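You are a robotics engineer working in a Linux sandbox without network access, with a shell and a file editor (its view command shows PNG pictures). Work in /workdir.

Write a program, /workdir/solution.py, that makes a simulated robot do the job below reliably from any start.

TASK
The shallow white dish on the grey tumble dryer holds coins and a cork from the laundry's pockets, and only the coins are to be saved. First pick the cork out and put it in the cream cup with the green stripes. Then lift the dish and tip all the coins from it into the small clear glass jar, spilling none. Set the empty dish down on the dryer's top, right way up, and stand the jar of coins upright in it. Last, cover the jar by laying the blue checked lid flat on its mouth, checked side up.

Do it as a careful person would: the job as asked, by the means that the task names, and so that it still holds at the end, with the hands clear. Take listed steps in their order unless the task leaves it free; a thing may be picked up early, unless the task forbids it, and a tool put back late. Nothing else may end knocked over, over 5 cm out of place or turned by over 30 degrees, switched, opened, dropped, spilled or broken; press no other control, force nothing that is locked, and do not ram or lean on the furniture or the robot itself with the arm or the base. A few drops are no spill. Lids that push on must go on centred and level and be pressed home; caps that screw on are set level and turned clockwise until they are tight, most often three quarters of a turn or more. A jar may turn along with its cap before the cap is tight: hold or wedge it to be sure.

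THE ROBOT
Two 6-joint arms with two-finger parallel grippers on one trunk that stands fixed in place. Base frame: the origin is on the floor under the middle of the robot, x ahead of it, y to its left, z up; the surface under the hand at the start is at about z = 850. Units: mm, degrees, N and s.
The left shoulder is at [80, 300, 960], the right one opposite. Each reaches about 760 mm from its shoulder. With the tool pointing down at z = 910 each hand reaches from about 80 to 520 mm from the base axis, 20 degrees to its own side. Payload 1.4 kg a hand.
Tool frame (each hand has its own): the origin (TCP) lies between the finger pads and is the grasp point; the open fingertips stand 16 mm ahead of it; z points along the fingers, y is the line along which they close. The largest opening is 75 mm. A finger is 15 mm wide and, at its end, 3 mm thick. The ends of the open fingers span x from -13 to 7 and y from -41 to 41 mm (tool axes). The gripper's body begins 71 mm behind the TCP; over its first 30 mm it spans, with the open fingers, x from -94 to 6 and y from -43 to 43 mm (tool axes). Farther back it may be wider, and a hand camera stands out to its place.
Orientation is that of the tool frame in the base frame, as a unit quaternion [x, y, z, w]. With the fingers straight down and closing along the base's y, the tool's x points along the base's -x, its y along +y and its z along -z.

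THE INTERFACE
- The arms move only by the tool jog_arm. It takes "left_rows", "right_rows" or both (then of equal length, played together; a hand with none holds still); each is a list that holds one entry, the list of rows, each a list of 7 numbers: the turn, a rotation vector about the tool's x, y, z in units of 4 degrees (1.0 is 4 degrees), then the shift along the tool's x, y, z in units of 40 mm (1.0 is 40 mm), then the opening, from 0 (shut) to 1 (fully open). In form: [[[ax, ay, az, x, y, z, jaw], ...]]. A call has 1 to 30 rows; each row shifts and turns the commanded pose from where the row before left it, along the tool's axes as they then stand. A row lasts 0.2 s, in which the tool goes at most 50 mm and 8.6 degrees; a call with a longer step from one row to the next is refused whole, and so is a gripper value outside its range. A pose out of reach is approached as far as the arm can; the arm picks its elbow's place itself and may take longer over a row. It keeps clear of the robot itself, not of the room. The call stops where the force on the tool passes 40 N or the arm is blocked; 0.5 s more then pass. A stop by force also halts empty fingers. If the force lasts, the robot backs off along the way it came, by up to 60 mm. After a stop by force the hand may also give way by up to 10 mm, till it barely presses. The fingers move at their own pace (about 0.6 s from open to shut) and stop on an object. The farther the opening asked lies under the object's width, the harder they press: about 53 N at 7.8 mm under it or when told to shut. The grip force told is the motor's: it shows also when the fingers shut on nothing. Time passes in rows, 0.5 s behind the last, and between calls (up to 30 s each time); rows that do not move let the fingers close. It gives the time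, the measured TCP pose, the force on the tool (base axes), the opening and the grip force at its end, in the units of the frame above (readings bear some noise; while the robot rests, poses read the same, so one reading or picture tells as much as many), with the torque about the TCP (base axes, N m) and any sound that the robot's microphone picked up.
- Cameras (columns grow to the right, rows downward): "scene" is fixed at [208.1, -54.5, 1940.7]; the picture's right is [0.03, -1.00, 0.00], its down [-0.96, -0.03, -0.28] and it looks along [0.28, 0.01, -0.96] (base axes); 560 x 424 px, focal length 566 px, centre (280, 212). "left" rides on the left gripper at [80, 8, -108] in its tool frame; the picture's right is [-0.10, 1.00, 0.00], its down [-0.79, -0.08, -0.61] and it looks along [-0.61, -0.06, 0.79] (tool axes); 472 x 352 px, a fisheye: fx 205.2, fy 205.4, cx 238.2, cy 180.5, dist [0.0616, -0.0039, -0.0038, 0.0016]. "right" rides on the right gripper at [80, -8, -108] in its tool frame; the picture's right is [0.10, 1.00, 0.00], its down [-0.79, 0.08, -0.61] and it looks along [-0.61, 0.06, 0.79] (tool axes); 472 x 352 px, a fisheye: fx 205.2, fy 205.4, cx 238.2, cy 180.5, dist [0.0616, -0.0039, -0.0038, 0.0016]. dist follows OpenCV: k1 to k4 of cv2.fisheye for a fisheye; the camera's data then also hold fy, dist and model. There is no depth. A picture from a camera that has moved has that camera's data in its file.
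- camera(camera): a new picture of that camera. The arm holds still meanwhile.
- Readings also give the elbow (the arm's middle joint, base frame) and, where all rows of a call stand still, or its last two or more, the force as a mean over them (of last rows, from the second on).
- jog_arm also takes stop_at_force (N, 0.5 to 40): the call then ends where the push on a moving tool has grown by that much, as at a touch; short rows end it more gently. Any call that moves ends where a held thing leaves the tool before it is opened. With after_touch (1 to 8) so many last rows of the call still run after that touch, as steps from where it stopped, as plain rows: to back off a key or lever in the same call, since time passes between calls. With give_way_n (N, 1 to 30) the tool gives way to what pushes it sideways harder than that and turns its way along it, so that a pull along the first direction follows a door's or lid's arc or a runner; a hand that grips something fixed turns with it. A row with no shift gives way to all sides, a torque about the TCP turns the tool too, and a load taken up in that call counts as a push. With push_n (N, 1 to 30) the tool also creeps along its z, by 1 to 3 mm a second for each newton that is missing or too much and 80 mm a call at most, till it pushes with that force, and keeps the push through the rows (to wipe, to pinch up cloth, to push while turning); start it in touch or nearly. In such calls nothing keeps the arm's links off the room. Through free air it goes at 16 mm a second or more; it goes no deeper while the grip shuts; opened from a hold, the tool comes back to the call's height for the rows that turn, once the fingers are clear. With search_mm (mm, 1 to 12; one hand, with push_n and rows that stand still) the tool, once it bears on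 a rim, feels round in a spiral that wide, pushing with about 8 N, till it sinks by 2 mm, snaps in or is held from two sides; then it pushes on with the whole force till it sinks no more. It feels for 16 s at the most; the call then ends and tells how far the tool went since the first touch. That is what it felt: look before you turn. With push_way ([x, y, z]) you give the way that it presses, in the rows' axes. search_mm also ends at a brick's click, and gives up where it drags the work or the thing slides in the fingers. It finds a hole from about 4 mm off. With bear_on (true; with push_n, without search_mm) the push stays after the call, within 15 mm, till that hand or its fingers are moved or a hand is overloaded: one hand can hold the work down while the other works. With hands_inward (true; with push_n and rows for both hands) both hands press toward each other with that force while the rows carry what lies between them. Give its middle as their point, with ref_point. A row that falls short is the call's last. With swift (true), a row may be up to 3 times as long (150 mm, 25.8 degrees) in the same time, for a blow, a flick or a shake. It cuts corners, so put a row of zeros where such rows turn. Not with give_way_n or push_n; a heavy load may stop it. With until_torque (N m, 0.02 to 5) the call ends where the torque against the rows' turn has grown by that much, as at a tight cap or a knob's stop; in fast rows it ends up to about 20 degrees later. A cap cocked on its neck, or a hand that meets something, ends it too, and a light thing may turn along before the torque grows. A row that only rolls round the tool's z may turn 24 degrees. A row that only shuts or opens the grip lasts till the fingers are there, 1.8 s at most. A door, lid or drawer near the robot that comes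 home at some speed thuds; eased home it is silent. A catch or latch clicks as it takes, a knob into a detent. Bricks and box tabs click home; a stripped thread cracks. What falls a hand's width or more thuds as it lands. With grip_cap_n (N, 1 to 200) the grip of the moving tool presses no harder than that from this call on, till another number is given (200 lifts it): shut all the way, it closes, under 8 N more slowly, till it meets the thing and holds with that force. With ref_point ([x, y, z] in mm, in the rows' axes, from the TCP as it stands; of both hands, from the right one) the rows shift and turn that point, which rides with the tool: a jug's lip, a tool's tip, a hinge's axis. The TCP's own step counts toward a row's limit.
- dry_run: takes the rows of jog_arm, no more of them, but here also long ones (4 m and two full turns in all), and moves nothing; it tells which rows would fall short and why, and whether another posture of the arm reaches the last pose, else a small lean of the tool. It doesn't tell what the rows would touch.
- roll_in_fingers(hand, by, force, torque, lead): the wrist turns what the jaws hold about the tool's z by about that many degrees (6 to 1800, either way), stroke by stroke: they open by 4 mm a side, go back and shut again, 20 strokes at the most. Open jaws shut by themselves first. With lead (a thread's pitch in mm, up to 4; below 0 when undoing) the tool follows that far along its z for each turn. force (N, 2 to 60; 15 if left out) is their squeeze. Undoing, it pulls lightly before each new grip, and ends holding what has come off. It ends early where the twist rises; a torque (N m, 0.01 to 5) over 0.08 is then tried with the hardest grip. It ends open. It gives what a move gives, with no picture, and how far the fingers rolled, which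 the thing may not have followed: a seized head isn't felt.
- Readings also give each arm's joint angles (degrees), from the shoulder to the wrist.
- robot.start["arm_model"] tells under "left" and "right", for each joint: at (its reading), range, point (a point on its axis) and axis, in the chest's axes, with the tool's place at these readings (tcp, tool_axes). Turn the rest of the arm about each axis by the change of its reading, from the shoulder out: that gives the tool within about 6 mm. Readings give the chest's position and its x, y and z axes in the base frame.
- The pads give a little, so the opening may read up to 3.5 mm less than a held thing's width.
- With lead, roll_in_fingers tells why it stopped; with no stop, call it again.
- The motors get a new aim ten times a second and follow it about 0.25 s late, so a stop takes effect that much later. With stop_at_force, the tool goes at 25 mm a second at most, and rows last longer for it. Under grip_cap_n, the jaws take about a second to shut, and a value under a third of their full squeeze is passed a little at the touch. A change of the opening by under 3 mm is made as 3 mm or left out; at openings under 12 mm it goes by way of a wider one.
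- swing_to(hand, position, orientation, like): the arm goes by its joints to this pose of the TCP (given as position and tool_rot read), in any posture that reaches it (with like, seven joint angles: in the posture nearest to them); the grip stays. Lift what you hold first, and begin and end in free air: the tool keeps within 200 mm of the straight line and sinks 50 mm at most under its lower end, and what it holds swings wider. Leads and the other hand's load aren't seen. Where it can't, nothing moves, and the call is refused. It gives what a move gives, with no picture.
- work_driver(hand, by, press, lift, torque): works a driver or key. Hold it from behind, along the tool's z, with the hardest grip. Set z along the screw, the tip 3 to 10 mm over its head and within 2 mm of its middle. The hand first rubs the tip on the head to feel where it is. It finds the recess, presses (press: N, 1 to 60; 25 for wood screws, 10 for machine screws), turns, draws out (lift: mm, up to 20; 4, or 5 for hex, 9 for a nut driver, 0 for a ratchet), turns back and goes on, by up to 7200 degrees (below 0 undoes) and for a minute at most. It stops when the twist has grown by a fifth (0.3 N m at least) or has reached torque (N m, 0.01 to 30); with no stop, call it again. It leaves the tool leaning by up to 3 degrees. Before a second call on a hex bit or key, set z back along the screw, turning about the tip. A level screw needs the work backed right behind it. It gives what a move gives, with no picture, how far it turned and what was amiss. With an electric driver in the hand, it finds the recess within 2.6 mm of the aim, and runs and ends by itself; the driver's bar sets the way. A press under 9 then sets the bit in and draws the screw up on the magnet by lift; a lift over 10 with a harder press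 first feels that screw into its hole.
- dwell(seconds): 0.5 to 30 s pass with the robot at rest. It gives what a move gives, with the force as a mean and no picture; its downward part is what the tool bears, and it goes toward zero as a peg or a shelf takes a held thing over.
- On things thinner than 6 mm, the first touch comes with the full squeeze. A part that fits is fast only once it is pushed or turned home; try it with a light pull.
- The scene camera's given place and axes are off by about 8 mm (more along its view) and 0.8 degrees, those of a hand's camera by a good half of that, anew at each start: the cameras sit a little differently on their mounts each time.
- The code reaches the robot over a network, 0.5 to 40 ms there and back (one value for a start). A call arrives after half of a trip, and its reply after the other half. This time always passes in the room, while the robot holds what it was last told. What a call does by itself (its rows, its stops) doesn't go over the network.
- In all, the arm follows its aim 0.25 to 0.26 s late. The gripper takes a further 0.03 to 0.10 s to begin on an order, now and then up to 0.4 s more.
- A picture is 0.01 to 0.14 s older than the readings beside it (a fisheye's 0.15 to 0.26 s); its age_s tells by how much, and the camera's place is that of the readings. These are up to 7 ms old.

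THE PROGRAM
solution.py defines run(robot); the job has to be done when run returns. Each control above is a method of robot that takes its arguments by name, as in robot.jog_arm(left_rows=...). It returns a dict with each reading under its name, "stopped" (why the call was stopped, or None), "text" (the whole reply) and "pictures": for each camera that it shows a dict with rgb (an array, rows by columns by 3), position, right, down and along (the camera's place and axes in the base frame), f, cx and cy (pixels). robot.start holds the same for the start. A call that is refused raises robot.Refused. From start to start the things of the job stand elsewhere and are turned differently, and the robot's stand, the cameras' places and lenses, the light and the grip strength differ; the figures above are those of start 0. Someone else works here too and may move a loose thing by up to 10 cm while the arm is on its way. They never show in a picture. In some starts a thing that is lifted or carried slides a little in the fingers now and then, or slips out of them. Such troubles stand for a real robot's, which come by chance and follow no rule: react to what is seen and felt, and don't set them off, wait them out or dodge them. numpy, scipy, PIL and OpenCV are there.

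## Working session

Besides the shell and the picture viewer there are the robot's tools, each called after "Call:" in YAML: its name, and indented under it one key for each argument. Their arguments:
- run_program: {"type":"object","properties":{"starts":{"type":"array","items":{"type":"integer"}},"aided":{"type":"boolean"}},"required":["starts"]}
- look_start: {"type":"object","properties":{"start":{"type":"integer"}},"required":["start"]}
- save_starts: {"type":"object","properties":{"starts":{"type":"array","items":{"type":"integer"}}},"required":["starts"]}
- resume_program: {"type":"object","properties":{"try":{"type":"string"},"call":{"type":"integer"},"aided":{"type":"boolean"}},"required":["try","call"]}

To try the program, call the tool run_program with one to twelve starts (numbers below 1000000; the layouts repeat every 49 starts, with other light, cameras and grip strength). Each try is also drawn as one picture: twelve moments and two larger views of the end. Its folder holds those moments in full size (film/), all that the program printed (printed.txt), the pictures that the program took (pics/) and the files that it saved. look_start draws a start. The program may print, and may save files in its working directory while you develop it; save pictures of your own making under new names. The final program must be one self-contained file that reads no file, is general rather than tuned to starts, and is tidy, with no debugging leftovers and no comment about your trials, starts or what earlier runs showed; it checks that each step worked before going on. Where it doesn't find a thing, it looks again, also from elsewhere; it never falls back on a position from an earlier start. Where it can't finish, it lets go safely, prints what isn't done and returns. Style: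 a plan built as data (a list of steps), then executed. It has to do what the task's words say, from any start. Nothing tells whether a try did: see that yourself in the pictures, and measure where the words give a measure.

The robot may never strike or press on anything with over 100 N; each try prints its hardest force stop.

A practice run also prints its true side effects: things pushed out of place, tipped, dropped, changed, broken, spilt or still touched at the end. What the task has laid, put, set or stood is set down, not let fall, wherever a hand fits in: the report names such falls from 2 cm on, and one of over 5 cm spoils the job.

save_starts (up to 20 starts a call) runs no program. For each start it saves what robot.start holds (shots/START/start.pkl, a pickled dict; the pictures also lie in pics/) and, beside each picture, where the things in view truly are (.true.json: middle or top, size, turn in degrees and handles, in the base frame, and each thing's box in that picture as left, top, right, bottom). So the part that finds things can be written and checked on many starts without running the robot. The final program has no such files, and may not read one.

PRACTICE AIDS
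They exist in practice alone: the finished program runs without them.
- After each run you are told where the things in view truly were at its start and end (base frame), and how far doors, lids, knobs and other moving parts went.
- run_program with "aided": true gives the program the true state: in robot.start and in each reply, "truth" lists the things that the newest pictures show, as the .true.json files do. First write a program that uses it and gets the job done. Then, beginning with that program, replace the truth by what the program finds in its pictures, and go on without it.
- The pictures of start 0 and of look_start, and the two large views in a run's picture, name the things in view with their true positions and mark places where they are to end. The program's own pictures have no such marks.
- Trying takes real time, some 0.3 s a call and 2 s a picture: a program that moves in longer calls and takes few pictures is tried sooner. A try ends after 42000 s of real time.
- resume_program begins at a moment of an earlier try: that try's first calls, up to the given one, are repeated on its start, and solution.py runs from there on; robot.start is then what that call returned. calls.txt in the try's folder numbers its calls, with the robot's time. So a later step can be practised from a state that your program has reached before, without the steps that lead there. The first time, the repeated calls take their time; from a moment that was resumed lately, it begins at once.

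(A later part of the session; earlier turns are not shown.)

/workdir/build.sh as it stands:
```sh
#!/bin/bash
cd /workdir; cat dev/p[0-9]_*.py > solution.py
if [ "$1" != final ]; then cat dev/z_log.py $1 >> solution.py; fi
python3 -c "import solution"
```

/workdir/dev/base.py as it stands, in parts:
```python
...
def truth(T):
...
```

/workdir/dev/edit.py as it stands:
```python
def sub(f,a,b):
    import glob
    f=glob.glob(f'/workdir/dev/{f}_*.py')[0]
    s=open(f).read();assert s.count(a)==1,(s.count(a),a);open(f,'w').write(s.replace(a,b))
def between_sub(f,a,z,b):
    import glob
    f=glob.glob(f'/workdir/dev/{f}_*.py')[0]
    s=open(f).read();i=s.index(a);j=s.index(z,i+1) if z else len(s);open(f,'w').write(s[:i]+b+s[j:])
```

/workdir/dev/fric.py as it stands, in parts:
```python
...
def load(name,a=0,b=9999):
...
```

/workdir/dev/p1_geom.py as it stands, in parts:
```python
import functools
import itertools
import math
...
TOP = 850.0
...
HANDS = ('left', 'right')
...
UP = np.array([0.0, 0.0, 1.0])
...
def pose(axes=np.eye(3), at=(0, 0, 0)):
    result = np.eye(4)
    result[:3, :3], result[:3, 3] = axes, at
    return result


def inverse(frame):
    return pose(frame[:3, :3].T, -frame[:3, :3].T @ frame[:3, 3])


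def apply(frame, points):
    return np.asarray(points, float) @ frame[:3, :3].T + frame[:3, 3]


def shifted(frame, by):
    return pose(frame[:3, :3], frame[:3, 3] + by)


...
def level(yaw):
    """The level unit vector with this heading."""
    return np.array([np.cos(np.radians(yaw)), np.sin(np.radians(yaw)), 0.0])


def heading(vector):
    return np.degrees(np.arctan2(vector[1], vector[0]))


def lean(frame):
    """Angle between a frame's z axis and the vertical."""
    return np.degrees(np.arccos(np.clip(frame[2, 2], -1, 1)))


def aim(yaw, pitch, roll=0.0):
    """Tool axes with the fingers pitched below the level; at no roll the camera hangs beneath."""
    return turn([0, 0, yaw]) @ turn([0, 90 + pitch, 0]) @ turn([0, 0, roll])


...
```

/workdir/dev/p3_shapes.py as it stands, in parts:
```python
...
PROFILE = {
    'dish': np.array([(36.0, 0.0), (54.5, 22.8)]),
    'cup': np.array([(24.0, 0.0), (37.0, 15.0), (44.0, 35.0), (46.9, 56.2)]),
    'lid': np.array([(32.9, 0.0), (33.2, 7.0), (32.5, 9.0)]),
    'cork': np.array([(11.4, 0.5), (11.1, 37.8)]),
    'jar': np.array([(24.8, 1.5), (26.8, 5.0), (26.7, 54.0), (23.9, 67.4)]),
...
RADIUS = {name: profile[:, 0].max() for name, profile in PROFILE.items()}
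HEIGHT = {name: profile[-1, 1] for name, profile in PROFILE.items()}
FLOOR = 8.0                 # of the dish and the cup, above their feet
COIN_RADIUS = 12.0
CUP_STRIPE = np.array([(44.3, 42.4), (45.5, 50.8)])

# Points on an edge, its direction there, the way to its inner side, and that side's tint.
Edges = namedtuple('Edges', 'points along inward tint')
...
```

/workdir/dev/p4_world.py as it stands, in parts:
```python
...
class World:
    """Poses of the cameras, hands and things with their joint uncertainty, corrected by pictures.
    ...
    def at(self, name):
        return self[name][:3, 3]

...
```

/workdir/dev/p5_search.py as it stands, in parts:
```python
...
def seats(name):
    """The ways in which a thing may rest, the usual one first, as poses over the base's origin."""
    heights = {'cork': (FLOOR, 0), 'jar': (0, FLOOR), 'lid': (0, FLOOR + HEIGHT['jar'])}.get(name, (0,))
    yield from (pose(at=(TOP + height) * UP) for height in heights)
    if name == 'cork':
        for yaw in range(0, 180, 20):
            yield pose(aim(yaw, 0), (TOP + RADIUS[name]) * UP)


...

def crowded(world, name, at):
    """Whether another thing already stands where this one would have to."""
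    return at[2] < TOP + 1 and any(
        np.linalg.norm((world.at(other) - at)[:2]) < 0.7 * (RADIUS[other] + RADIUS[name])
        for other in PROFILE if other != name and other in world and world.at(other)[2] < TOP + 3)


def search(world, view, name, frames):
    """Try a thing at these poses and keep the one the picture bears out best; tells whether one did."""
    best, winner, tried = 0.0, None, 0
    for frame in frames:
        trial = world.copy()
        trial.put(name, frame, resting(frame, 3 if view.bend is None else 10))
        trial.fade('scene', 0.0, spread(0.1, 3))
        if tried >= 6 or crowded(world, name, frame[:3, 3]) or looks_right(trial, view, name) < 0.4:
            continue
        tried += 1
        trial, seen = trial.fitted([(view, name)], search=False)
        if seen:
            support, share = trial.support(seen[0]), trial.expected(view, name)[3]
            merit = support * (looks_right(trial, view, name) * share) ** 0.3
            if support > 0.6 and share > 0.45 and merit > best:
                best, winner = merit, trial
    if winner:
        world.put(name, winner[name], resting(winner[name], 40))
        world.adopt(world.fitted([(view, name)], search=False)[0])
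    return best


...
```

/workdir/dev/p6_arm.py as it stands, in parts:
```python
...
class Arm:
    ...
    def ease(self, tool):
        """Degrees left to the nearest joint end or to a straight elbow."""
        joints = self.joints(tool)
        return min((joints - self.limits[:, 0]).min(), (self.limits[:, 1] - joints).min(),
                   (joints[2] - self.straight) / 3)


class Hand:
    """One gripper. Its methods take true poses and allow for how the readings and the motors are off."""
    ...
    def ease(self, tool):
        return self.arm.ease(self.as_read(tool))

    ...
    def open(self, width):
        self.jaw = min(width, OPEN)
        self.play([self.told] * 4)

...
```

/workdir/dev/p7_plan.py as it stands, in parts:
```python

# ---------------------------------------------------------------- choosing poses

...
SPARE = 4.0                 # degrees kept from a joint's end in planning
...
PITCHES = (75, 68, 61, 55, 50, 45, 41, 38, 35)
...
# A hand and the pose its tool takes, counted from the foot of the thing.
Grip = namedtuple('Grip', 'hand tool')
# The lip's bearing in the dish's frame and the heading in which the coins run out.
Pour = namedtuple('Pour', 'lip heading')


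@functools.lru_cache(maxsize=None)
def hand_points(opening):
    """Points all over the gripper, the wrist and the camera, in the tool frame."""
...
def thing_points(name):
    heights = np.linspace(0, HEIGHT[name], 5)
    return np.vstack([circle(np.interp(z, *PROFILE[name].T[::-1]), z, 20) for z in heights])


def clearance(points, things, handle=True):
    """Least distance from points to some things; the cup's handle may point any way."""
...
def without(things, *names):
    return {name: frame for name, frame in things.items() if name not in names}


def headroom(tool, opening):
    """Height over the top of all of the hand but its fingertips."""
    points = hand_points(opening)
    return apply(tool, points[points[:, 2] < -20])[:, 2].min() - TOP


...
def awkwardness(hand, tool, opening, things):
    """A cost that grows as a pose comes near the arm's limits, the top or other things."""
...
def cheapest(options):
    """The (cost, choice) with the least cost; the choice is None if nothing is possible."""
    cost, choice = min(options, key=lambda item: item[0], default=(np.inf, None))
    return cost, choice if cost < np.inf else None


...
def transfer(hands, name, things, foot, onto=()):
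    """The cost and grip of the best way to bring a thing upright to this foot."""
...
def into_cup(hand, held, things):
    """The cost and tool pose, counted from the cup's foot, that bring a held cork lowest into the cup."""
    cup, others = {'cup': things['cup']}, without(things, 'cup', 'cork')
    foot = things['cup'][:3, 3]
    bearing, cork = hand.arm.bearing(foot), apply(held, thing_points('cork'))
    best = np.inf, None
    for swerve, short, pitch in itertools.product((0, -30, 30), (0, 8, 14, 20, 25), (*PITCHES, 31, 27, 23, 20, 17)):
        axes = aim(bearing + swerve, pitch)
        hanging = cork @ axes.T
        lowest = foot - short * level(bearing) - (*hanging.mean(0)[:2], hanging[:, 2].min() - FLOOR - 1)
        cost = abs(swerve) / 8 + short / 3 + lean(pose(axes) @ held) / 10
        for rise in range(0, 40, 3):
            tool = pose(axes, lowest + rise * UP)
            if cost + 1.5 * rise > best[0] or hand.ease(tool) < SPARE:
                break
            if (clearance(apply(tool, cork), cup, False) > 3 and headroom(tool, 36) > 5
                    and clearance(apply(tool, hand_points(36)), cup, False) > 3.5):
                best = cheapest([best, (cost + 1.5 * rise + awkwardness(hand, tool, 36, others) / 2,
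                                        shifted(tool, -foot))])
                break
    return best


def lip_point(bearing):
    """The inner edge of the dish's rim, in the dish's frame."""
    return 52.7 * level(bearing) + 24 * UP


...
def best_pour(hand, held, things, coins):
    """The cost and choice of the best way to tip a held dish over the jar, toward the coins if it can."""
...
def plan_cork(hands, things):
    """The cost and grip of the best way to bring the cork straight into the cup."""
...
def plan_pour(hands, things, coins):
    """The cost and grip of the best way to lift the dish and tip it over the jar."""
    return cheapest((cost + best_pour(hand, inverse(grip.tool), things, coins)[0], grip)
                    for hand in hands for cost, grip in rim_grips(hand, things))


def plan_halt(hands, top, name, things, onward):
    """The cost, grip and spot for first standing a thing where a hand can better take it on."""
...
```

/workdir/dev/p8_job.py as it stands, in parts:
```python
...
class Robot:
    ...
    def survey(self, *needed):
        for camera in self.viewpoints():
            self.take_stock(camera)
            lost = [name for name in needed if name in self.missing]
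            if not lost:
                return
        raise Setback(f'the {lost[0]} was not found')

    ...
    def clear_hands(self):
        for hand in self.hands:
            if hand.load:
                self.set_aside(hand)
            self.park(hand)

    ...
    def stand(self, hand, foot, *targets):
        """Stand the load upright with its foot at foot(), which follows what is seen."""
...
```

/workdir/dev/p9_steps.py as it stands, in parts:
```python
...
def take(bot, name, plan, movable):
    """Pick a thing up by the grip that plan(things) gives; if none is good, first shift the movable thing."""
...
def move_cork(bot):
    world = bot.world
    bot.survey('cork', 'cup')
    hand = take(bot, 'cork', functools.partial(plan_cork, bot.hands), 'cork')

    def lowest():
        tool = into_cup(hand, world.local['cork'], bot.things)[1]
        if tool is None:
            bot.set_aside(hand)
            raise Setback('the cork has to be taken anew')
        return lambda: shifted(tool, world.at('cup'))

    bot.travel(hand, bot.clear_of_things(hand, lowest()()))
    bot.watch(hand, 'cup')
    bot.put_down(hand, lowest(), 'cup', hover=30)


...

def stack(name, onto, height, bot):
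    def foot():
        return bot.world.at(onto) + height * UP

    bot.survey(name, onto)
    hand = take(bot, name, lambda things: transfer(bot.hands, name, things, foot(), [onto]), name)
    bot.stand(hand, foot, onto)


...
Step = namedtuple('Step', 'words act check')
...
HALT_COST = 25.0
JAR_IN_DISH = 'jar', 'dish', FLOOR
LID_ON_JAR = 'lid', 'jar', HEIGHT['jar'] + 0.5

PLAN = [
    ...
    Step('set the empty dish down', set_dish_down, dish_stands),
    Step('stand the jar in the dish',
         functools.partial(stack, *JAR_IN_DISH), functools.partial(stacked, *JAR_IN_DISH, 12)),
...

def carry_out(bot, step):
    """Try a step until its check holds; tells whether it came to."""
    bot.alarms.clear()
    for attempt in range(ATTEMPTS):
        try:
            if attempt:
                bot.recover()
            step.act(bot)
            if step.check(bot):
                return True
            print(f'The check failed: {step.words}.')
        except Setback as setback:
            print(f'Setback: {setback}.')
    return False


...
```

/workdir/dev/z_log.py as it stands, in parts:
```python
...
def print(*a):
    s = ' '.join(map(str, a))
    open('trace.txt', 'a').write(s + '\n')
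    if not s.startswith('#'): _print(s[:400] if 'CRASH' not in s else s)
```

```bash
cd /workdir && python3 - <<'E'
exec(open('/workdir/dev/edit.py').read())
between_sub('p5','def crowded(','def search(','''def can_rest(world, name, frame):
    """Whether what is known to be beneath this pose would bear the thing at that height."""
    middle, ground = apply(frame, HEIGHT[name] / 2 * UP), TOP
    for other in PROFILE:
        if other == name or other not in world or world.parent[other]:
            continue
        distance = np.linalg.norm((world.at(other) - middle)[:2])
        if (name, other) in RESTS and distance < RADIUS[other]:
            ground = world.at(other)[2] + RESTS[name, other]
        elif (other, name) not in RESTS and abs(world.at(other)[2] - frame[2, 3]) < 15:
            if distance < 0.7 * (RADIUS[other] + RADIUS[name]):
                return False
    return abs(frame[2, 3] - RADIUS[name] * (lean(frame) > 45) - ground) < 5


''')
sub('p5',"crowded(world, name, frame[:3, 3])","not can_rest(world, name, frame)")
sub('p5',"""        for yaw in range(0, 180, 20):
            yield pose(aim(yaw, 0), (TOP + RADIUS[name]) * UP)""","""        for height, yaw in itertools.product(heights[::-1], range(0, 180, 20)):
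            yield pose(aim(yaw, 0), (TOP + height + RADIUS[name]) * UP)""")
sub('p3',"COIN_RADIUS = 12.0\n","""COIN_RADIUS = 12.0
# How high one thing's foot is over another's when it rests in or on it.
RESTS = {('cork', 'dish'): FLOOR, ('cork', 'cup'): 5.0, ('jar', 'dish'): FLOOR, ('lid', 'jar'): 68.0}
""")
sub('p3',"# of the dish and the cup, above their feet","# of the dish, above its foot")
sub('p5',"FLOOR + HEIGHT['jar'])","FLOOR + RESTS['lid', 'jar'])")
between_sub('p9','def stack(','# -------','''def stack(name, onto, bot):
    def foot():
        return bot.world.at(onto) + RESTS[name, onto] * UP

    bot.survey(name, onto)
    hand = take(bot, name, lambda things: transfer(bot.hands, name, things, foot(), [onto]), name)
    bot.stand(hand, foot, onto)


def stacked(name, onto, within, bot):
    """With the hands out of the way, one thing shows level and centred on the other."""
    bot.clear_hands()
    bot.survey(name)
    offset = bot.world.at(name) - bot.world.at(onto)
    return np.linalg.norm(offset[:2]) < within and abs(offset[2] - RESTS[name, onto]) < 5


''')
sub('p9',"""JAR_IN_DISH = 'jar', 'dish', FLOOR
LID_ON_JAR = 'lid', 'jar', HEIGHT['jar'] + 0.5
""","")
between_sub('p9',"    Step('stand the jar","]\n\n\ndef carry","""    Step('stand the jar in the dish', partial(stack, 'jar', 'dish'), partial(stacked, 'jar', 'dish', 12)),
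    Step('lay the lid on the jar', partial(stack, 'lid', 'jar'), partial(stacked, 'lid', 'jar', 7)),
""")
sub('p9',"functools.partial(plan_cork","partial(plan_cork")
sub('p1',"import functools\n","")
sub('p1',"namedtuple\n","namedtuple\nfrom functools import lru_cache, partial\n")
s=open('dev/p7_plan.py').read().replace('functools.','');open('dev/p7_plan.py','w').write(s)
between_sub('p7',"    for swerve, short, pitch in","def lip_point","""    for swerve, roll, pitch in itertools.product((0, -30, 30), (0, -35, 35), (*PITCHES, 31, 27, 23, 20, 17, 14)):
        axes = aim(bearing + swerve, pitch, roll)
        hanging = cork @ axes.T
        for short in (0, 8, 14, 20, 25):
            lowest = foot - short * level(bearing) - (*hanging.mean(0)[:2], hanging[:, 2].min() - FLOOR - 1)
            cost = abs(swerve) / 8 + abs(roll) / 10 + short / 3 + lean(pose(axes) @ held) / 10
            for rise in range(0, 34, 3):
                tool = pose(axes, lowest + rise * UP)
                if cost + 1.5 * rise > best[0] or hand.ease(tool) < SPARE:
                    break
                if (clearance(apply(tool, cork), cup, False) > 3 and headroom(tool, 36) > 5
                        and clearance(apply(tool, hand_points(36)), cup, False) > 3.5):
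                    best = cheapest([best, (cost + 1.5 * rise + awkwardness(hand, tool, 36, others) / 2,
                                            shifted(tool, -foot))])
                    break
    return best


""")
E
cat > dev/t_plan.py <<'E'
exec(open('/workdir/dev/base.py').read())
class Rb: pass
def pit(T): return int(round(np.degrees(np.arcsin(-T[2,2]))))
def cork(H,th):
    c,g=plan_cork(H,th)
    if not g: return c,'NONE'
    tool=into_cup(g.hand,inverse(g.tool),th)[1];pts=apply(tool@inverse(g.tool),thing_points('cork'))
    return c,f'{g.hand.name[0]} {c:.0f} p{pit(g.tool)}>{pit(tool)} r{tool[2,1]:.1f} fall {pts[:,2].min()-5:.0f}/{pts[:,2].mean()-18:.0f} off {np.linalg.norm(pts.mean(0)[:2]):.0f}'
for s in map(int,sys.argv[1:]) if sys.argv[1:] else range(30):
    r=Rb();r.start=pickle.load(open(f'shots/{s}/start.pkl','rb'));TT=json.load(open(f'shots/{s}/pics/000_scene.true.json'))['things']
    th={n:pose(at=c) for n,c in truth(TT).items()};W=World();H=[Hand(h,r,W) for h in HANDS];t=time.time()
    c=np.array([x for x in TT if 'top' in x][0]['top'][:2]);top=np.array([c-(275,290),c+(275,290)])
    c,o=cork(H,th);o=f'{s} cork '+o
    if c>50:
        c2,h=plan_halt(H,top,'cork',th,partial(plan_cork,H));o+=f' HALT {c2:.0f} '
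        if h: o+=f'{h[0].hand.name[0]} {h[1][:2].round()} '+cork(H,{**th,'cork':pose(at=h[1])})[1]
    th=without(th,'cork');o+=f' ({time.time()-t:.1f})'
    co=np.array([5,-15,0]);c,g=plan_pour(H,th,co)
    if g:
        p=best_pour(g.hand,inverse(g.tool),th,co)[1];o+=f' | pour {g.hand.name[0]} {c:.0f} lip {p.lip-heading(g.tool[:3,2]):.0f} ({p.lip:.0f}) head {p.heading:.0f}'
    else: o+=' | pour NONE'
    print(o,round(time.time()-t,1),flush=True)
E
./build.sh; python3 dev/t_plan.py
```

```text
0 cork r 55 p50>20 r0.0 fall 25/34 off 0 HALT 57 r [501. -24.] r 42 p50>20 r0.0 fall 25/34 off 0 (5.3) | pour r 7 lip -60 (-55) head -63 5.3
1 cork NONE HALT 80 r [476.   1.] l 60 p50>17 r0.0 fall 34/43 off 25 (3.7) | pour r 7 lip -75 (-63) head -41 3.7
2 cork r 87 p35>17 r0.0 fall 31/39 off 20 HALT 91 r [426.  26.] l 60 p50>17 r0.0 fall 34/43 off 25 (4.1) | pour r 7 lip -75 (-68) head -47 4.2
3 cork l 63 p41>20 r0.0 fall 25/34 off 0 HALT 55 r [451.   1.] l 41 p50>20 r0.0 fall 25/34 off 0 (5.5) | pour l 8 lip -60 (-95) head -119 5.6
4 cork r 19 p55>50 r0.0 fall 7/14 off 0 (0.4) | pour r 8 lip -75 (-59) head -57 0.4
5 cork r 74 p38>20 r0.0 fall 31/39 off 25 HALT 79 r [451. -49.] r 58 p50>20 r0.0 fall 31/40 off 20 (4.9) | pour r 7 lip -75 (-63) head -43 5.0
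6 cork r 18 p61>55 r0.0 fall 4/11 off 0 (0.3) | pour l 9 lip -60 (-85) head -121 0.4
7 cork l 65 p38>20 r0.0 fall 25/33 off 0 HALT 56 r [376. -49.] l 42 p50>20 r0.0 fall 25/34 off 0 (9.6) | pour l 8 lip -60 (-99) head -121 9.7
8 cork r 45 p55>31 r0.0 fall 19/28 off 0 (1.2) | pour r 8 lip -75 (-60) head -58 1.3
9 cork r 74 p38>17 r0.0 fall 31/40 off 25 HALT 79 r [476.   1.] l 60 p50>17 r0.0 fall 34/43 off 25 (5.0) | pour r 7 lip -75 (-63) head -46 5.0
10 cork l 44 p35>35 r0.0 fall 16/22 off 0 (0.6) | pour r 8 lip -75 (-59) head -56 0.7
11 cork r 14 p55>55 r0.0 fall 4/10 off 0 (0.2) | pour r 8 lip -75 (-57) head -46 0.3
12 cork l 44 p55>31 r0.0 fall 19/28 off 0 (1.2) | pour r 10 lip -60 (-37) head -15 1.3
13 cork r 39 p55>31 r0.0 fall 19/28 off 0 (1.3) | pour r 8 lip -60 (-49) head -63 1.4
14 cork r 39 p55>31 r0.0 fall 19/28 off 0 (1.7) | pour r 8 lip -60 (-49) head -52 1.8
15 cork r 20 p55>50 r0.0 fall 7/14 off 0 (0.2) | pour r 7 lip -60 (-51) head -56 0.3
16 cork r 46 p41>27 r0.0 fall 22/30 off 0 (0.9) | pour r 7 lip -75 (-63) head -44 1.0
17 cork l 27 p35>50 r0.0 fall 4/12 off 0 (1.6) | pour r 7 lip -60 (-50) head -56 1.7
18 cork r 37 p61>38 r0.0 fall 16/25 off 0 (1.0) | pour r 8 lip -75 (-60) head -62 1.1
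19 cork r 19 p61>55 r0.0 fall 4/11 off 0 (0.3) | pour r 8 lip -60 (-49) head -61 0.4
20 cork r 28 p55>41 r0.0 fall 13/21 off 0 (0.6) | pour r 8 lip -60 (-46) head -45 0.7
21 cork r 46 p61>27 r0.0 fall 22/31 off 0 (0.9) | pour r 8 lip -60 (-49) head -58 1.0
22 cork r 52 p55>27 r0.0 fall 22/31 off 0 HALT 54 r [376. -49.] r 40 p61>27 r0.0 fall 22/31 off 0 (8.8) | pour r 8 lip -60 (-46) head -49 8.9
23 cork NONE HALT inf  (20.0) | pour l 7 lip -60 (-70) head -92 20.1
24 cork r 79 p45>17 r0.0 fall 31/40 off 14 HALT 83 r [451.  26.] r 69 p68>20 r0.0 fall 34/42 off 20 (4.3) | pour r 7 lip -60 (-51) head -60 4.4
25 cork r 77 p50>17 r0.0 fall 34/43 off 25 HALT 59 r [426. 101.] l 43 p61>27 r0.0 fall 25/34 off 8 (6.0) | pour r 7 lip -60 (-52) head -57 6.1
26 cork NONE HALT inf  (12.3) | pour r 12 lip -75 (-43) head -64 12.4
27 cork l 81 p35>20 r0.0 fall 31/39 off 25 HALT 73 r [451. -49.] l 57 p50>20 r0.0 fall 31/40 off 20 (4.2) | pour l 7 lip -60 (-93) head -107 4.3
28 cork r 50 p41>27 r0.0 fall 22/30 off 0 HALT 52 r [426.  76.] r 34 p61>27 r0.0 fall 22/31 off 0 (6.0) | pour r 7 lip -60 (-52) head -59 6.1
29 cork r 75 p50>17 r0.0 fall 34/43 off 25 HALT 76 r [451. 126.] r 61 p50>17 r0.0 fall 34/43 off 25 (3.8) | pour r 7 lip -60 (-57) head -58 3.9
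```

```bash
cd /workdir && ls dev runs && wc -l dev/p*.py && cat dev/p1_geom.py dev/p2_view.py
```

```text
dev:
base.py
cal.py
coin.py
edit.py
fing.py
fric.py
jl.py
jogs.py
kin.py
ov.py
p1_geom.py
p2_view.py
p3_shapes.py
p4_world.py
p5_search.py
p6_arm.py
p7_plan.py
p8_job.py
p9_steps.py
pics.py
resume.py
shape_ba.py
t_plan.py
t_scene.py
tr.py
z_log.py

runs:
003_start4
004_start4
005_start4
005_start6
006_start4
007_start4
008_start4
   89 dev/p1_geom.py
   71 dev/p2_view.py
  102 dev/p3_shapes.py
  233 dev/p4_world.py
  145 dev/p5_search.py
  182 dev/p6_arm.py
  251 dev/p7_plan.py
  298 dev/p8_job.py
  205 dev/p9_steps.py
   28 dev/pics.py
 1604 total
import itertools
import math
import time
from collections import Counter, namedtuple
from functools import lru_cache, partial

import cv2
import numpy as np
from scipy import ndimage
from scipy.spatial.transform import Rotation

TOP = 850.0
TOP_DEPTH = 550.0
HANDS = ('left', 'right')
OPEN = 75.0
UP = np.array([0.0, 0.0, 1.0])


# ---------------------------------------------------------------- poses

def turn(vector):
    """Rotation matrix of a rotation vector in degrees."""
    return cv2.Rodrigues(np.radians(np.asarray(vector, float)))[0]


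def turn_vector(matrix):
    return Rotation.from_matrix(matrix).as_rotvec(degrees=True)


def pose(axes=np.eye(3), at=(0, 0, 0)):
    result = np.eye(4)
    result[:3, :3], result[:3, 3] = axes, at
    return result


def inverse(frame):
    return pose(frame[:3, :3].T, -frame[:3, :3].T @ frame[:3, 3])


def apply(frame, points):
    return np.asarray(points, float) @ frame[:3, :3].T + frame[:3, 3]


def shifted(frame, by):
    return pose(frame[:3, :3], frame[:3, 3] + by)


def unit(vectors):
    vectors = np.asarray(vectors, float)
    return vectors / (np.linalg.norm(vectors, axis=-1, keepdims=True) + 1e-12)


def level(yaw):
    """The level unit vector with this heading."""
    return np.array([np.cos(np.radians(yaw)), np.sin(np.radians(yaw)), 0.0])


def heading(vector):
    return np.degrees(np.arctan2(vector[1], vector[0]))


def lean(frame):
    """Angle between a frame's z axis and the vertical."""
    return np.degrees(np.arccos(np.clip(frame[2, 2], -1, 1)))


def aim(yaw, pitch, roll=0.0):
    """Tool axes with the fingers pitched below the level; at no roll the camera hangs beneath."""
    return turn([0, 0, yaw]) @ turn([0, 90 + pitch, 0]) @ turn([0, 0, roll])


def gap(a, b):
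    """Distance and angle between two poses."""
    cosine = (np.sum(a[:3, :3] * b[:3, :3]) - 1) / 2
    return np.linalg.norm(a[:3, 3] - b[:3, 3]), np.degrees(np.arccos(np.clip(cosine, -1, 1)))


def between(a, b, mm, degrees):
    """Evenly spaced poses after a up to b, no step longer than told."""
    distance, angle = gap(a, b)
    count = int(max(1, np.ceil(distance / mm), np.ceil(angle / degrees)))
    spin, shift = turn_vector(a[:3, :3].T @ b[:3, :3]), b[:3, 3] - a[:3, 3]
    return [pose(a[:3, :3] @ turn(spin * k / count), a[:3, 3] + shift * k / count)
            for k in range(1, count + 1)]


def circle(radius, z, count=48):
    angle = np.arange(count) * 2 * np.pi / count
    return np.c_[radius * np.cos(angle), radius * np.sin(angle), np.full(count, float(z))]


# ---------------------------------------------------------------- pictures

TINTS = {'light': (0.3, 0.45, 0.25), 'either': (0.3, 0.45, 0.25),
         'dark': (-0.3, -0.45, -0.25), 'glass': (-0.3, -0.45, -0.25),
         'blue': (-1.2, 0.0, 0.8), 'brown': (0.8, 0.0, -1.0), 'green': (-1.0, 1.0, -0.5)}


class View:
    """One picture, white-balanced, with its lens."""

    def __init__(self, frame, picture):
        self.frame = frame
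        self.focal = np.array([picture['f'], picture.get('fy', picture['f'])])
        self.centre = np.array([picture['cx'], picture['cy']]) - 0.5
        self.bend = picture['dist'] if picture.get('model') == 'fisheye' else None
        rgb = np.asarray(picture['rgb'], np.float32)
        rows, columns = np.indices(rgb.shape[:2])
        self.clear = np.zeros(rgb.shape[:2], bool)
        self.clear[3:-3, 3:-3] = True
        if self.bend is not None:
            self.clear &= np.hypot(columns - self.centre[0], rows - self.centre[1]) < 1.13 * self.focal[0]
        grey = self.clear & (rgb.min(2) > 60) & (rgb.min(2) > 0.7 * rgb.max(2)) & (rgb.max(2) < 175)
        self.rgb = rgb / np.median(rgb[grey if grey.sum() > 500 else self.clear], axis=0).clip(20)
        self.tints = {}

    def project(self, points):
        """Pixels of points given in the camera's frame."""
        across, depth = points[..., :2], points[..., 2:]
        if self.bend is None:
            return self.centre + self.focal * across / np.maximum(depth, 1.0)
        radius = np.linalg.norm(across, axis=-1, keepdims=True) + 1e-9
        angle = np.minimum(np.arctan2(radius, depth), 1.7)
        bent = angle * np.polyval([*self.bend[::-1], 1.0], angle ** 2)
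        return self.centre + self.focal * across * bent / radius

    def tint(self, name):
        if name not in self.tints:
            self.tints[name] = cv2.GaussianBlur(self.rgb @ np.float32(TINTS[name]), (0, 0), 0.7)
        return self.tints[name]

    def response(self, tint, pixels, inward):
        """How much more of a tint there is inside these edge points than outside."""
        image, along = self.tint(tint), inward[..., ::-1] * [1.3, -1.3]

        def strip(offset):
            middle = pixels + offset * inward
            return sum(sample(image, middle + k * along) for k in (-1, 0, 1)) / 3

        if tint == 'glass':
            band = strip(1.0)
            return np.minimum(band - strip(-1.0), band - np.minimum(strip(4.0), strip(8.0)) + 0.02)
        step = strip(1.0) - strip(-1.0)
        return np.abs(step) if tint == 'either' else step

    def blank(self, corners):
        """Mark a convex block, given in the camera's frame, as being in the way."""
        cover = np.zeros(self.clear.shape, np.uint8)
        hull = cv2.convexHull(np.int32(np.clip(self.project(corners), -2000, 2000)))
        cv2.polylines(cv2.fillConvexPoly(cover, hull, 1), [hull], True, 1, 5)
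        self.clear &= cover == 0


def sample(image, pixels):
    """Bilinear values of an image at an array of pixels, 0 outside."""
    if not pixels.size:
        return np.zeros(pixels.shape[:-1] + image.shape[2:])
    flat = np.float32(pixels).reshape(len(pixels), -1, 2)
    values = cv2.remap(np.float32(image), flat, None, cv2.INTER_LINEAR)
    return values.reshape(pixels.shape[:-1] + image.shape[2:])
```

```bash
cd /workdir && cat dev/p3_shapes.py dev/p4_world.py
```

```text
# ---------------------------------------------------------------- shapes

# Each thing is a solid of revolution: (radius, height) from its foot to its top.
PROFILE = {
    'dish': np.array([(36.0, 0.0), (54.5, 22.8)]),
    'cup': np.array([(24.0, 0.0), (37.0, 15.0), (44.0, 35.0), (46.9, 56.2)]),
    'lid': np.array([(32.9, 0.0), (33.2, 7.0), (32.5, 9.0)]),
    'cork': np.array([(11.4, 0.5), (11.1, 37.8)]),
    'jar': np.array([(24.8, 1.5), (26.8, 5.0), (26.7, 54.0), (23.9, 67.4)]),
}
RADIUS = {name: profile[:, 0].max() for name, profile in PROFILE.items()}
HEIGHT = {name: profile[-1, 1] for name, profile in PROFILE.items()}
FLOOR = 8.0                 # of the dish, above its foot
COIN_RADIUS = 12.0
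# How high one thing's foot is over another's when it rests in or on it.
RESTS = {('cork', 'dish'): FLOOR, ('cork', 'cup'): 5.0, ('jar', 'dish'): FLOOR, ('lid', 'jar'): 68.0}
CUP_STRIPE = np.array([(44.3, 42.4), (45.5, 50.8)])

# Points on an edge, its direction there, the way to its inner side, and that side's tint.
Edges = namedtuple('Edges', 'points along inward tint')


def join(*parts):
    return Edges(*(np.concatenate(field) for field in zip(*parts)))


def pick(edges, keep):
    return Edges(*(field[keep] for field in edges))


def ring(radius, z, tint, count=48, inward=None):
    points, outward = circle(radius, z, count), circle(1, 0, count)
    inward = -outward if inward is None else np.tile(inward, (count, 1))
    return Edges(points, np.cross(UP, outward), inward, np.full(count, tint))


def outline(name, eye, tint, count=56):
    """The silhouette of a thing seen from a point in its own frame."""
    points = np.vstack([circle(radius, z) for radius, z in PROFILE[name]])
    middle = points.mean(0)
    sight = unit(middle - eye)
    across = np.linalg.svd(sight[None])[2][1:]
    flat = (points - eye) @ across.T / np.maximum((points - eye) @ sight, 1.0)[:, None]
    loop = cv2.convexHull(np.float32(flat * 1000), returnPoints=False)[:, 0]
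    loop = np.r_[loop, loop[0]]
    run = np.r_[0, np.cumsum(np.linalg.norm(np.diff(flat[loop], axis=0), axis=1))]
    marks = (np.arange(count) + 0.5) * run[-1] / count
    found = np.stack([np.interp(marks, run, axis) for axis in points[loop].T], 1)
    along = unit(np.diff(points[loop], axis=0))[np.searchsorted(run, marks) - 1]
    return Edges(found, along, unit(middle - found), np.full(count, tint))


def finger_edges(opening):
    """The outlines of both fingers as their own hand's camera sees them, in the tool frame."""
    back = np.array([(7, 1.8, 14), (7, 4.3, 2), (7, 6.2, -10), (7, 9.6, -20), (7, 14.8, -32), (7, 19.7, -44)])
    pad = np.array([(-8, 0.1, 13), (-28, 1.1, -8), (-48, 2.9, -28)])
    parts = []
    for side, (corners, way, count) in itertools.product((-1, 1), ((back, -1, 4), (pad, 1, 7))):
        corners = (corners + (0, opening / 2, 0)) * (1, side, 1)
        for a, b in zip(corners, corners[1:]):
            share = (np.arange(count)[:, None] + 0.5) / count
            parts.append(Edges(a + share * (b - a), np.tile(unit(b - a), (count, 1)),
                               np.tile([0.0, side * way, 0.0], (count, 1)), np.full(count, 'dark')))
    return join(*parts)


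def thing_edges(name, eye, tipped):
    """The edges by which a thing is known, as seen from a point in its own frame."""
    if name == 'dish':
        return ring(*PROFILE[name][-1], 'either' if tipped else 'light', 64)
    if name == 'cup':
        stripe = join(ring(*CUP_STRIPE[0], 'green', inward=UP), ring(*CUP_STRIPE[1], 'green', inward=-UP))
        facing = np.sum(unit(stripe.points * (1, 1, 0) - 6 * UP) * unit(eye - stripe.points), axis=1)
        return join(ring(*PROFILE[name][-1], 'light'), pick(stripe, facing > 0.3))
    if name == 'jar':
        return outline(name, eye, 'glass', 72)
    return outline(name, eye, 'blue' if name == 'lid' else 'brown')


def hides(name, points, eye):
    """Which points a thing hides from the eye, all in its frame; vessels are open at the top."""
    march = points[:, None] + unit(eye - points)[:, None] * np.arange(2, 240, 3.0)[:, None]
    radius, z = np.hypot(march[..., 0], march[..., 1]), march[..., 2]
    inside = radius < np.interp(z, PROFILE[name][:, 1] + 0.5, PROFILE[name][:, 0] + 1, left=0, right=0)
    inside &= np.arange(2, 240, 3.0) < np.linalg.norm(eye - points, axis=1)[:, None]
    if name in ('dish', 'cup'):
        return (inside[:, :-1] & ~inside[:, 1:] & (z[:, 1:] < HEIGHT[name] + 1)).any(1) | (
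            inside.any(1) & ~inside[:, 0])
    return inside.any(1)


def gripper_blocks(opening):
    """Convex blocks that enclose the gripper, as corner points in the tool frame."""
    sections = [(17, -7, 2.5), (-12, -32, 7), (-42, -66, 20), (-72, -100, 26)]
    blocks = [np.array(list(itertools.product((-96, 6), (-46, 46), (-58, -100))), float),
              np.vstack([circle(32, z, 10) + (-44, 0, 0) for z in (-100, -135)])]
    for side, pair in itertools.product((-1, 1), zip(sections, sections[1:])):
        blocks.append(np.array([(x, side * (opening / 2 + y), z)
                                for z, far, thick in pair for x in (far, 7) for y in (0, thick)]))
    return blocks


# ---------------------------------------------------------------- where everything is

def spread(degrees, mm):
    """Covariance of a pose: three turns, then three shifts."""
    return np.diag(np.r_[np.radians(np.broadcast_to(degrees, 3)), np.broadcast_to(mm, 3)] ** 2)


def standing(mm):
    return spread(0.05, (mm, mm, 0.1))


def resting(frame, mm):
    """Covariance of a thing that can only slide and swivel on a level surface."""
    axes = np.kron(np.eye(2), frame[:3, :3])
    return axes.T @ spread((0.05, 0.05, 10), (mm, mm, 0.3)) @ axes


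def sliding(held):
    """Covariance of a held thing that may have slid or swung between the pads."""
    about_pads = np.kron(np.eye(2), held[:3, :3].T)
    about_pads[3:, :3] = held[:3, :3].T @ np.cross(np.eye(3), held[:3, 3]).T
    return about_pads @ spread((1, 3, 1), (2, 0.3, 2)) @ about_pads.T


HAND_SPREAD = spread(3.0, 4.5)
CONTRAST = {**dict.fromkeys(TINTS, 0.08), 'glass': 0.035, 'green': 0.05}

# Edge points of one shape (in its frame) and where one view shows them.
Sighting = namedtuple('Sighting', 'view name points pixels normals weights')


class World:
    """Poses of the cameras, hands and things with their joint uncertainty, corrected by pictures.

    A pose is relative to its parent: a hand for that hand's camera or load, else the base.
    """

    FRAMES = ['scene', *HANDS, 'left eye', 'right eye', *PROFILE]

    def __init__(self):
        self.local, self.parent = {}, {}
        self.opening = dict.fromkeys(HANDS, OPEN)
        self.doubt = np.eye(6 * len(self.FRAMES))

    def __getitem__(self, name):
        return self[self.parent[name]] @ self.local[name] if self.parent[name] else self.local[name]

    def __contains__(self, name):
        return name in self.local

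    def copy(self):
        twin = World()
        twin.adopt(self)
        return twin

    def adopt(self, other):
        self.local, self.parent = dict(other.local), dict(other.parent)
        self.opening, self.doubt = dict(other.opening), other.doubt.copy()

    def block(self, name):
        return slice(6 * self.FRAMES.index(name), 6 * self.FRAMES.index(name) + 6)

    def at(self, name):
        return self[name][:3, 3]

    def put(self, name, frame, doubt, parent=None):
        self.local[name], self.parent[name] = frame, parent
        self.fade(name, 0.0, doubt)

    def forget(self, name):
        self.local.pop(name, None)

    def fade(self, name, kept, doubt):
        """Keep only a share of what is known about a pose and make up the rest from a prior."""
        block = self.block(name)
        self.doubt[block] *= kept
        self.doubt[:, block] *= kept
        self.doubt[block, block] += (1 - kept ** 2) * doubt

    def loosen(self, name, doubt):
        self.doubt[self.block(name), self.block(name)] += doubt

    def pixels(self, view, name, points):
        return view.project(apply(inverse(self[view.frame]) @ self[name], points))

    def slopes(self, view, name, points):
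        """How the pixels of a shape's points move with every pose: (points, 2, unknowns)."""
        placed, camera = apply(self[name], points), inverse(self[view.frame])
        seen = apply(camera, placed)
        per_mm = np.stack([view.project(seen + 0.01 * axis) - view.project(seen)
                           for axis in camera[:3, :3].T], 2) * 100
        result = np.zeros((len(points), 2, len(self.doubt)))
        for frame, sign in ((name, 1), (view.frame, -1)):
            for link in filter(None, (frame, self.parent[frame])):
                shift = per_mm @ self[link][:3, :3]
                spin = np.cross(apply(inverse(self[link]), placed)[:, None], shift)
                result[:, :, self.block(link)] += sign * np.concatenate([spin, shift], 2)
        return result

    def expected(self, view, name, unhidden=True):
        """A shape's unhidden edge points with their pixels and inward normals, and their share."""
        eye = self.at(view.frame)
        own_eye = apply(inverse(self[name]), eye)
        if name in HANDS:
            edges = finger_edges(self.opening[name])
        else:
            edges = thing_edges(name, own_eye, lean(self[name]) > 20)
        shown = np.ones(len(edges.points), bool)
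        if unhidden and name in PROFILE:
            shown = sample(view.clear, self.pixels(view, name, edges.points)) > 0.99
            shown &= name != 'dish' or unit(own_eye - HEIGHT[name] * UP)[2] > 0.25
            for other in ('dish', 'cup', 'lid', 'cork'):
                if other != name and other in self:
                    into = inverse(self[other])
                    shown &= ~hides(other, apply(into @ self[name], edges.points), apply(into, eye))
        edges = pick(edges, shown)
        pixels = self.pixels(view, name, edges.points)
        normals = unit(self.pixels(view, name, edges.points + 0.1 * edges.along) - pixels)[:, ::-1] * (1, -1)
        inward = self.pixels(view, name, edges.points + 0.1 * edges.inward) - pixels
        normals *= np.sign(np.sum(normals * inward, axis=1))[:, None]
        return edges, pixels, normals, shown.mean()

    @staticmethod
    def strength(view, edges, pixels, normals):
        """Edge response at trial pixels (points, trials, 2), in units of a clear edge."""
        result = np.zeros(pixels.shape[:2])
        for tint in set(edges.tint):
            rows = edges.tint == tint
            result[rows] = view.response(tint, pixels[rows], normals[rows, None]) / CONTRAST[tint]
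        return result

    def trace(self, view, name, edges, pixels, normals, reach):
        """Find each edge point in the picture along its normal."""
        steps = np.arange(-reach - 1, reach + 1.01, 0.25)
        strength = self.strength(view, edges, pixels[:, None] + steps[:, None] * normals[:, None], normals)
        strength = ndimage.gaussian_filter1d(strength, 1.5, axis=1, mode='nearest')
        before, peak, after = strength[:, :-2], strength[:, 1:-1], strength[:, 2:]
        merit = np.where((peak > before) & (peak >= after), peak, 0) * np.exp(-0.5 * (steps[1:-1] / reach) ** 2)
        best = np.arange(len(pixels)), merit.argmax(1)
        curve = np.minimum(before + after - 2 * peak, -1e-9)[best]
        offset = steps[1:-1][best[1]] + 0.25 * np.clip((before - after)[best] / (2 * curve), -1, 1)
        weights = np.where(merit[best] > 0, np.clip(1.5 * peak[best] - 0.5, 0, 1), 0)
        return Sighting(view, name, edges.points, pixels + offset[:, None] * normals, normals, weights)

    def spot(self, view, name):
        """Search for a shape wherever its uncertainty allows it to be."""
        edges, pixels, normals, share = self.expected(view, name)
        if share < 0.25:
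            return None
        slope = self.slopes(view, name, edges.points).mean(0)
        doubt = slope @ self.doubt @ slope.T + 1.5 * np.eye(2)
        reach = int(min(4 * np.sqrt(doubt.diagonal().max()), 90))
        step = 2 if reach > 16 else 1
        shifts = np.mgrid[-reach:reach + 1:step, -reach:reach + 1:step].reshape(2, -1).T
        unlikely = np.sum(shifts @ np.linalg.inv(doubt) * shifts, axis=1)
        shifts, unlikely = shifts[unlikely < 16], unlikely[unlikely < 16]
        best, found = -np.inf, None
        for scale in (0.94, 1.0, 1.06) if view.bend is not None and reach > 12 else (1.0,):
            trial = (pixels.mean(0) + (pixels - pixels.mean(0)) * scale)[:, None] + shifts
            score = np.tanh(self.strength(view, edges, trial, normals) / 1.5).mean(0) - 0.008 * unlikely
            if score.max() > best:
                best, found = score.max(), trial[:, score.argmax()]
        return self.trace(view, name, edges, found, normals, 3.0) if best > 0.2 else None

    def misses(self, sighting):
        """How far, in pixels, the found edges lie from the expected ones."""
        expected = self.pixels(sighting.view, sighting.name, sighting.points)
        return np.sum((sighting.pixels - expected) * sighting.normals, axis=1)

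    def support(self, sighting):
        """The share of a shape's unhidden edge that the picture bears out."""
        if len(sighting.points) < 10:
            return 0.0
        return float(np.mean(sighting.weights * (np.abs(self.misses(sighting)) < 1.0)))

    def borne_out(self, sightings, name, view=None):
        """The best support for a thing among some sightings, or among those of one view."""
        return max((self.support(s) for s in sightings if s.name == name and view in (None, s.view)), default=0.0)

    def solve(self, prior, sightings, tolerance):
        """Set all poses to what best fits the prior and the sightings; returns the strain on the prior."""
        firmness = np.linalg.inv(prior.doubt)
        change = np.zeros(len(firmness))
        for name, frame in prior.local.items():
            step = inverse(frame) @ self.local[name]
            change[self.block(name)] = np.r_[np.radians(turn_vector(step[:3, :3])), step[:3, 3]]
        for softness in tolerance:
            normal, pull = firmness.copy(), -firmness @ change
            for seen in sightings:
                rows = np.einsum('pij,pi->pj', self.slopes(seen.view, seen.name, seen.points), seen.normals)
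                miss = self.misses(seen)
                weights = seen.weights / (1 + (miss / softness) ** 2) ** 2 * (0.4 if seen.name == 'jar' else 1.0)
                normal += rows.T @ (rows * weights[:, None])
                pull += rows.T @ (weights * miss)
            change += np.linalg.solve(normal, pull)
            for name, frame in prior.local.items():
                step = change[self.block(name)]
                self.local[name] = frame @ pose(turn(np.degrees(step[:3])), step[3:])
        doubt = np.linalg.inv(normal)
        self.doubt = (doubt + doubt.T) / 2
        return change @ firmness @ change

    def fitted(self, wanted, search=True):
        """Fit (view, name) pairs one after another; returns the new world and the accepted sightings."""
        world, sightings, strain = self.copy(), [], 0.0
        for view, name in wanted:
            first = world.spot(view, name) if search else world.trace(view, name, *world.expected(view, name)[:3], 3.0)
            if first is None:
                continue
            trial, seen = world.copy(), sightings + [first]
            trial.solve(self, seen, (200, 10, 3))
            for reach in (3.0, 2.0, 1.5):
                seen = [trial.trace(s.view, s.name, *trial.expected(s.view, s.name)[:3], reach) for s in seen]
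                new_strain = trial.solve(self, seen, (reach, reach * 0.7))
            if trial.support(seen[-1]) > 0.45 and new_strain < strain + 22:
                world, sightings, strain = trial, seen, new_strain
        return world, sightings

    def matched(self, views):
        """Fit all things in view, in the order that bears most of them out."""
        wanted = [(view, name) for name in PROFILE if name in self for view in views
                  if self.expected(view, name)[3] > 0.25]
        best, outcome = 0.0, (self, [])
        for first in range(min(3, len(wanted))):
            fit, seen = self.fitted(wanted[first:] + wanted[:first])
            merit = sum(map(fit.support, seen)) - 0.05 * first
            if merit > best:
                best, outcome = merit, (fit, seen)
            if len(seen) == len(wanted):
                break
        return outcome
```

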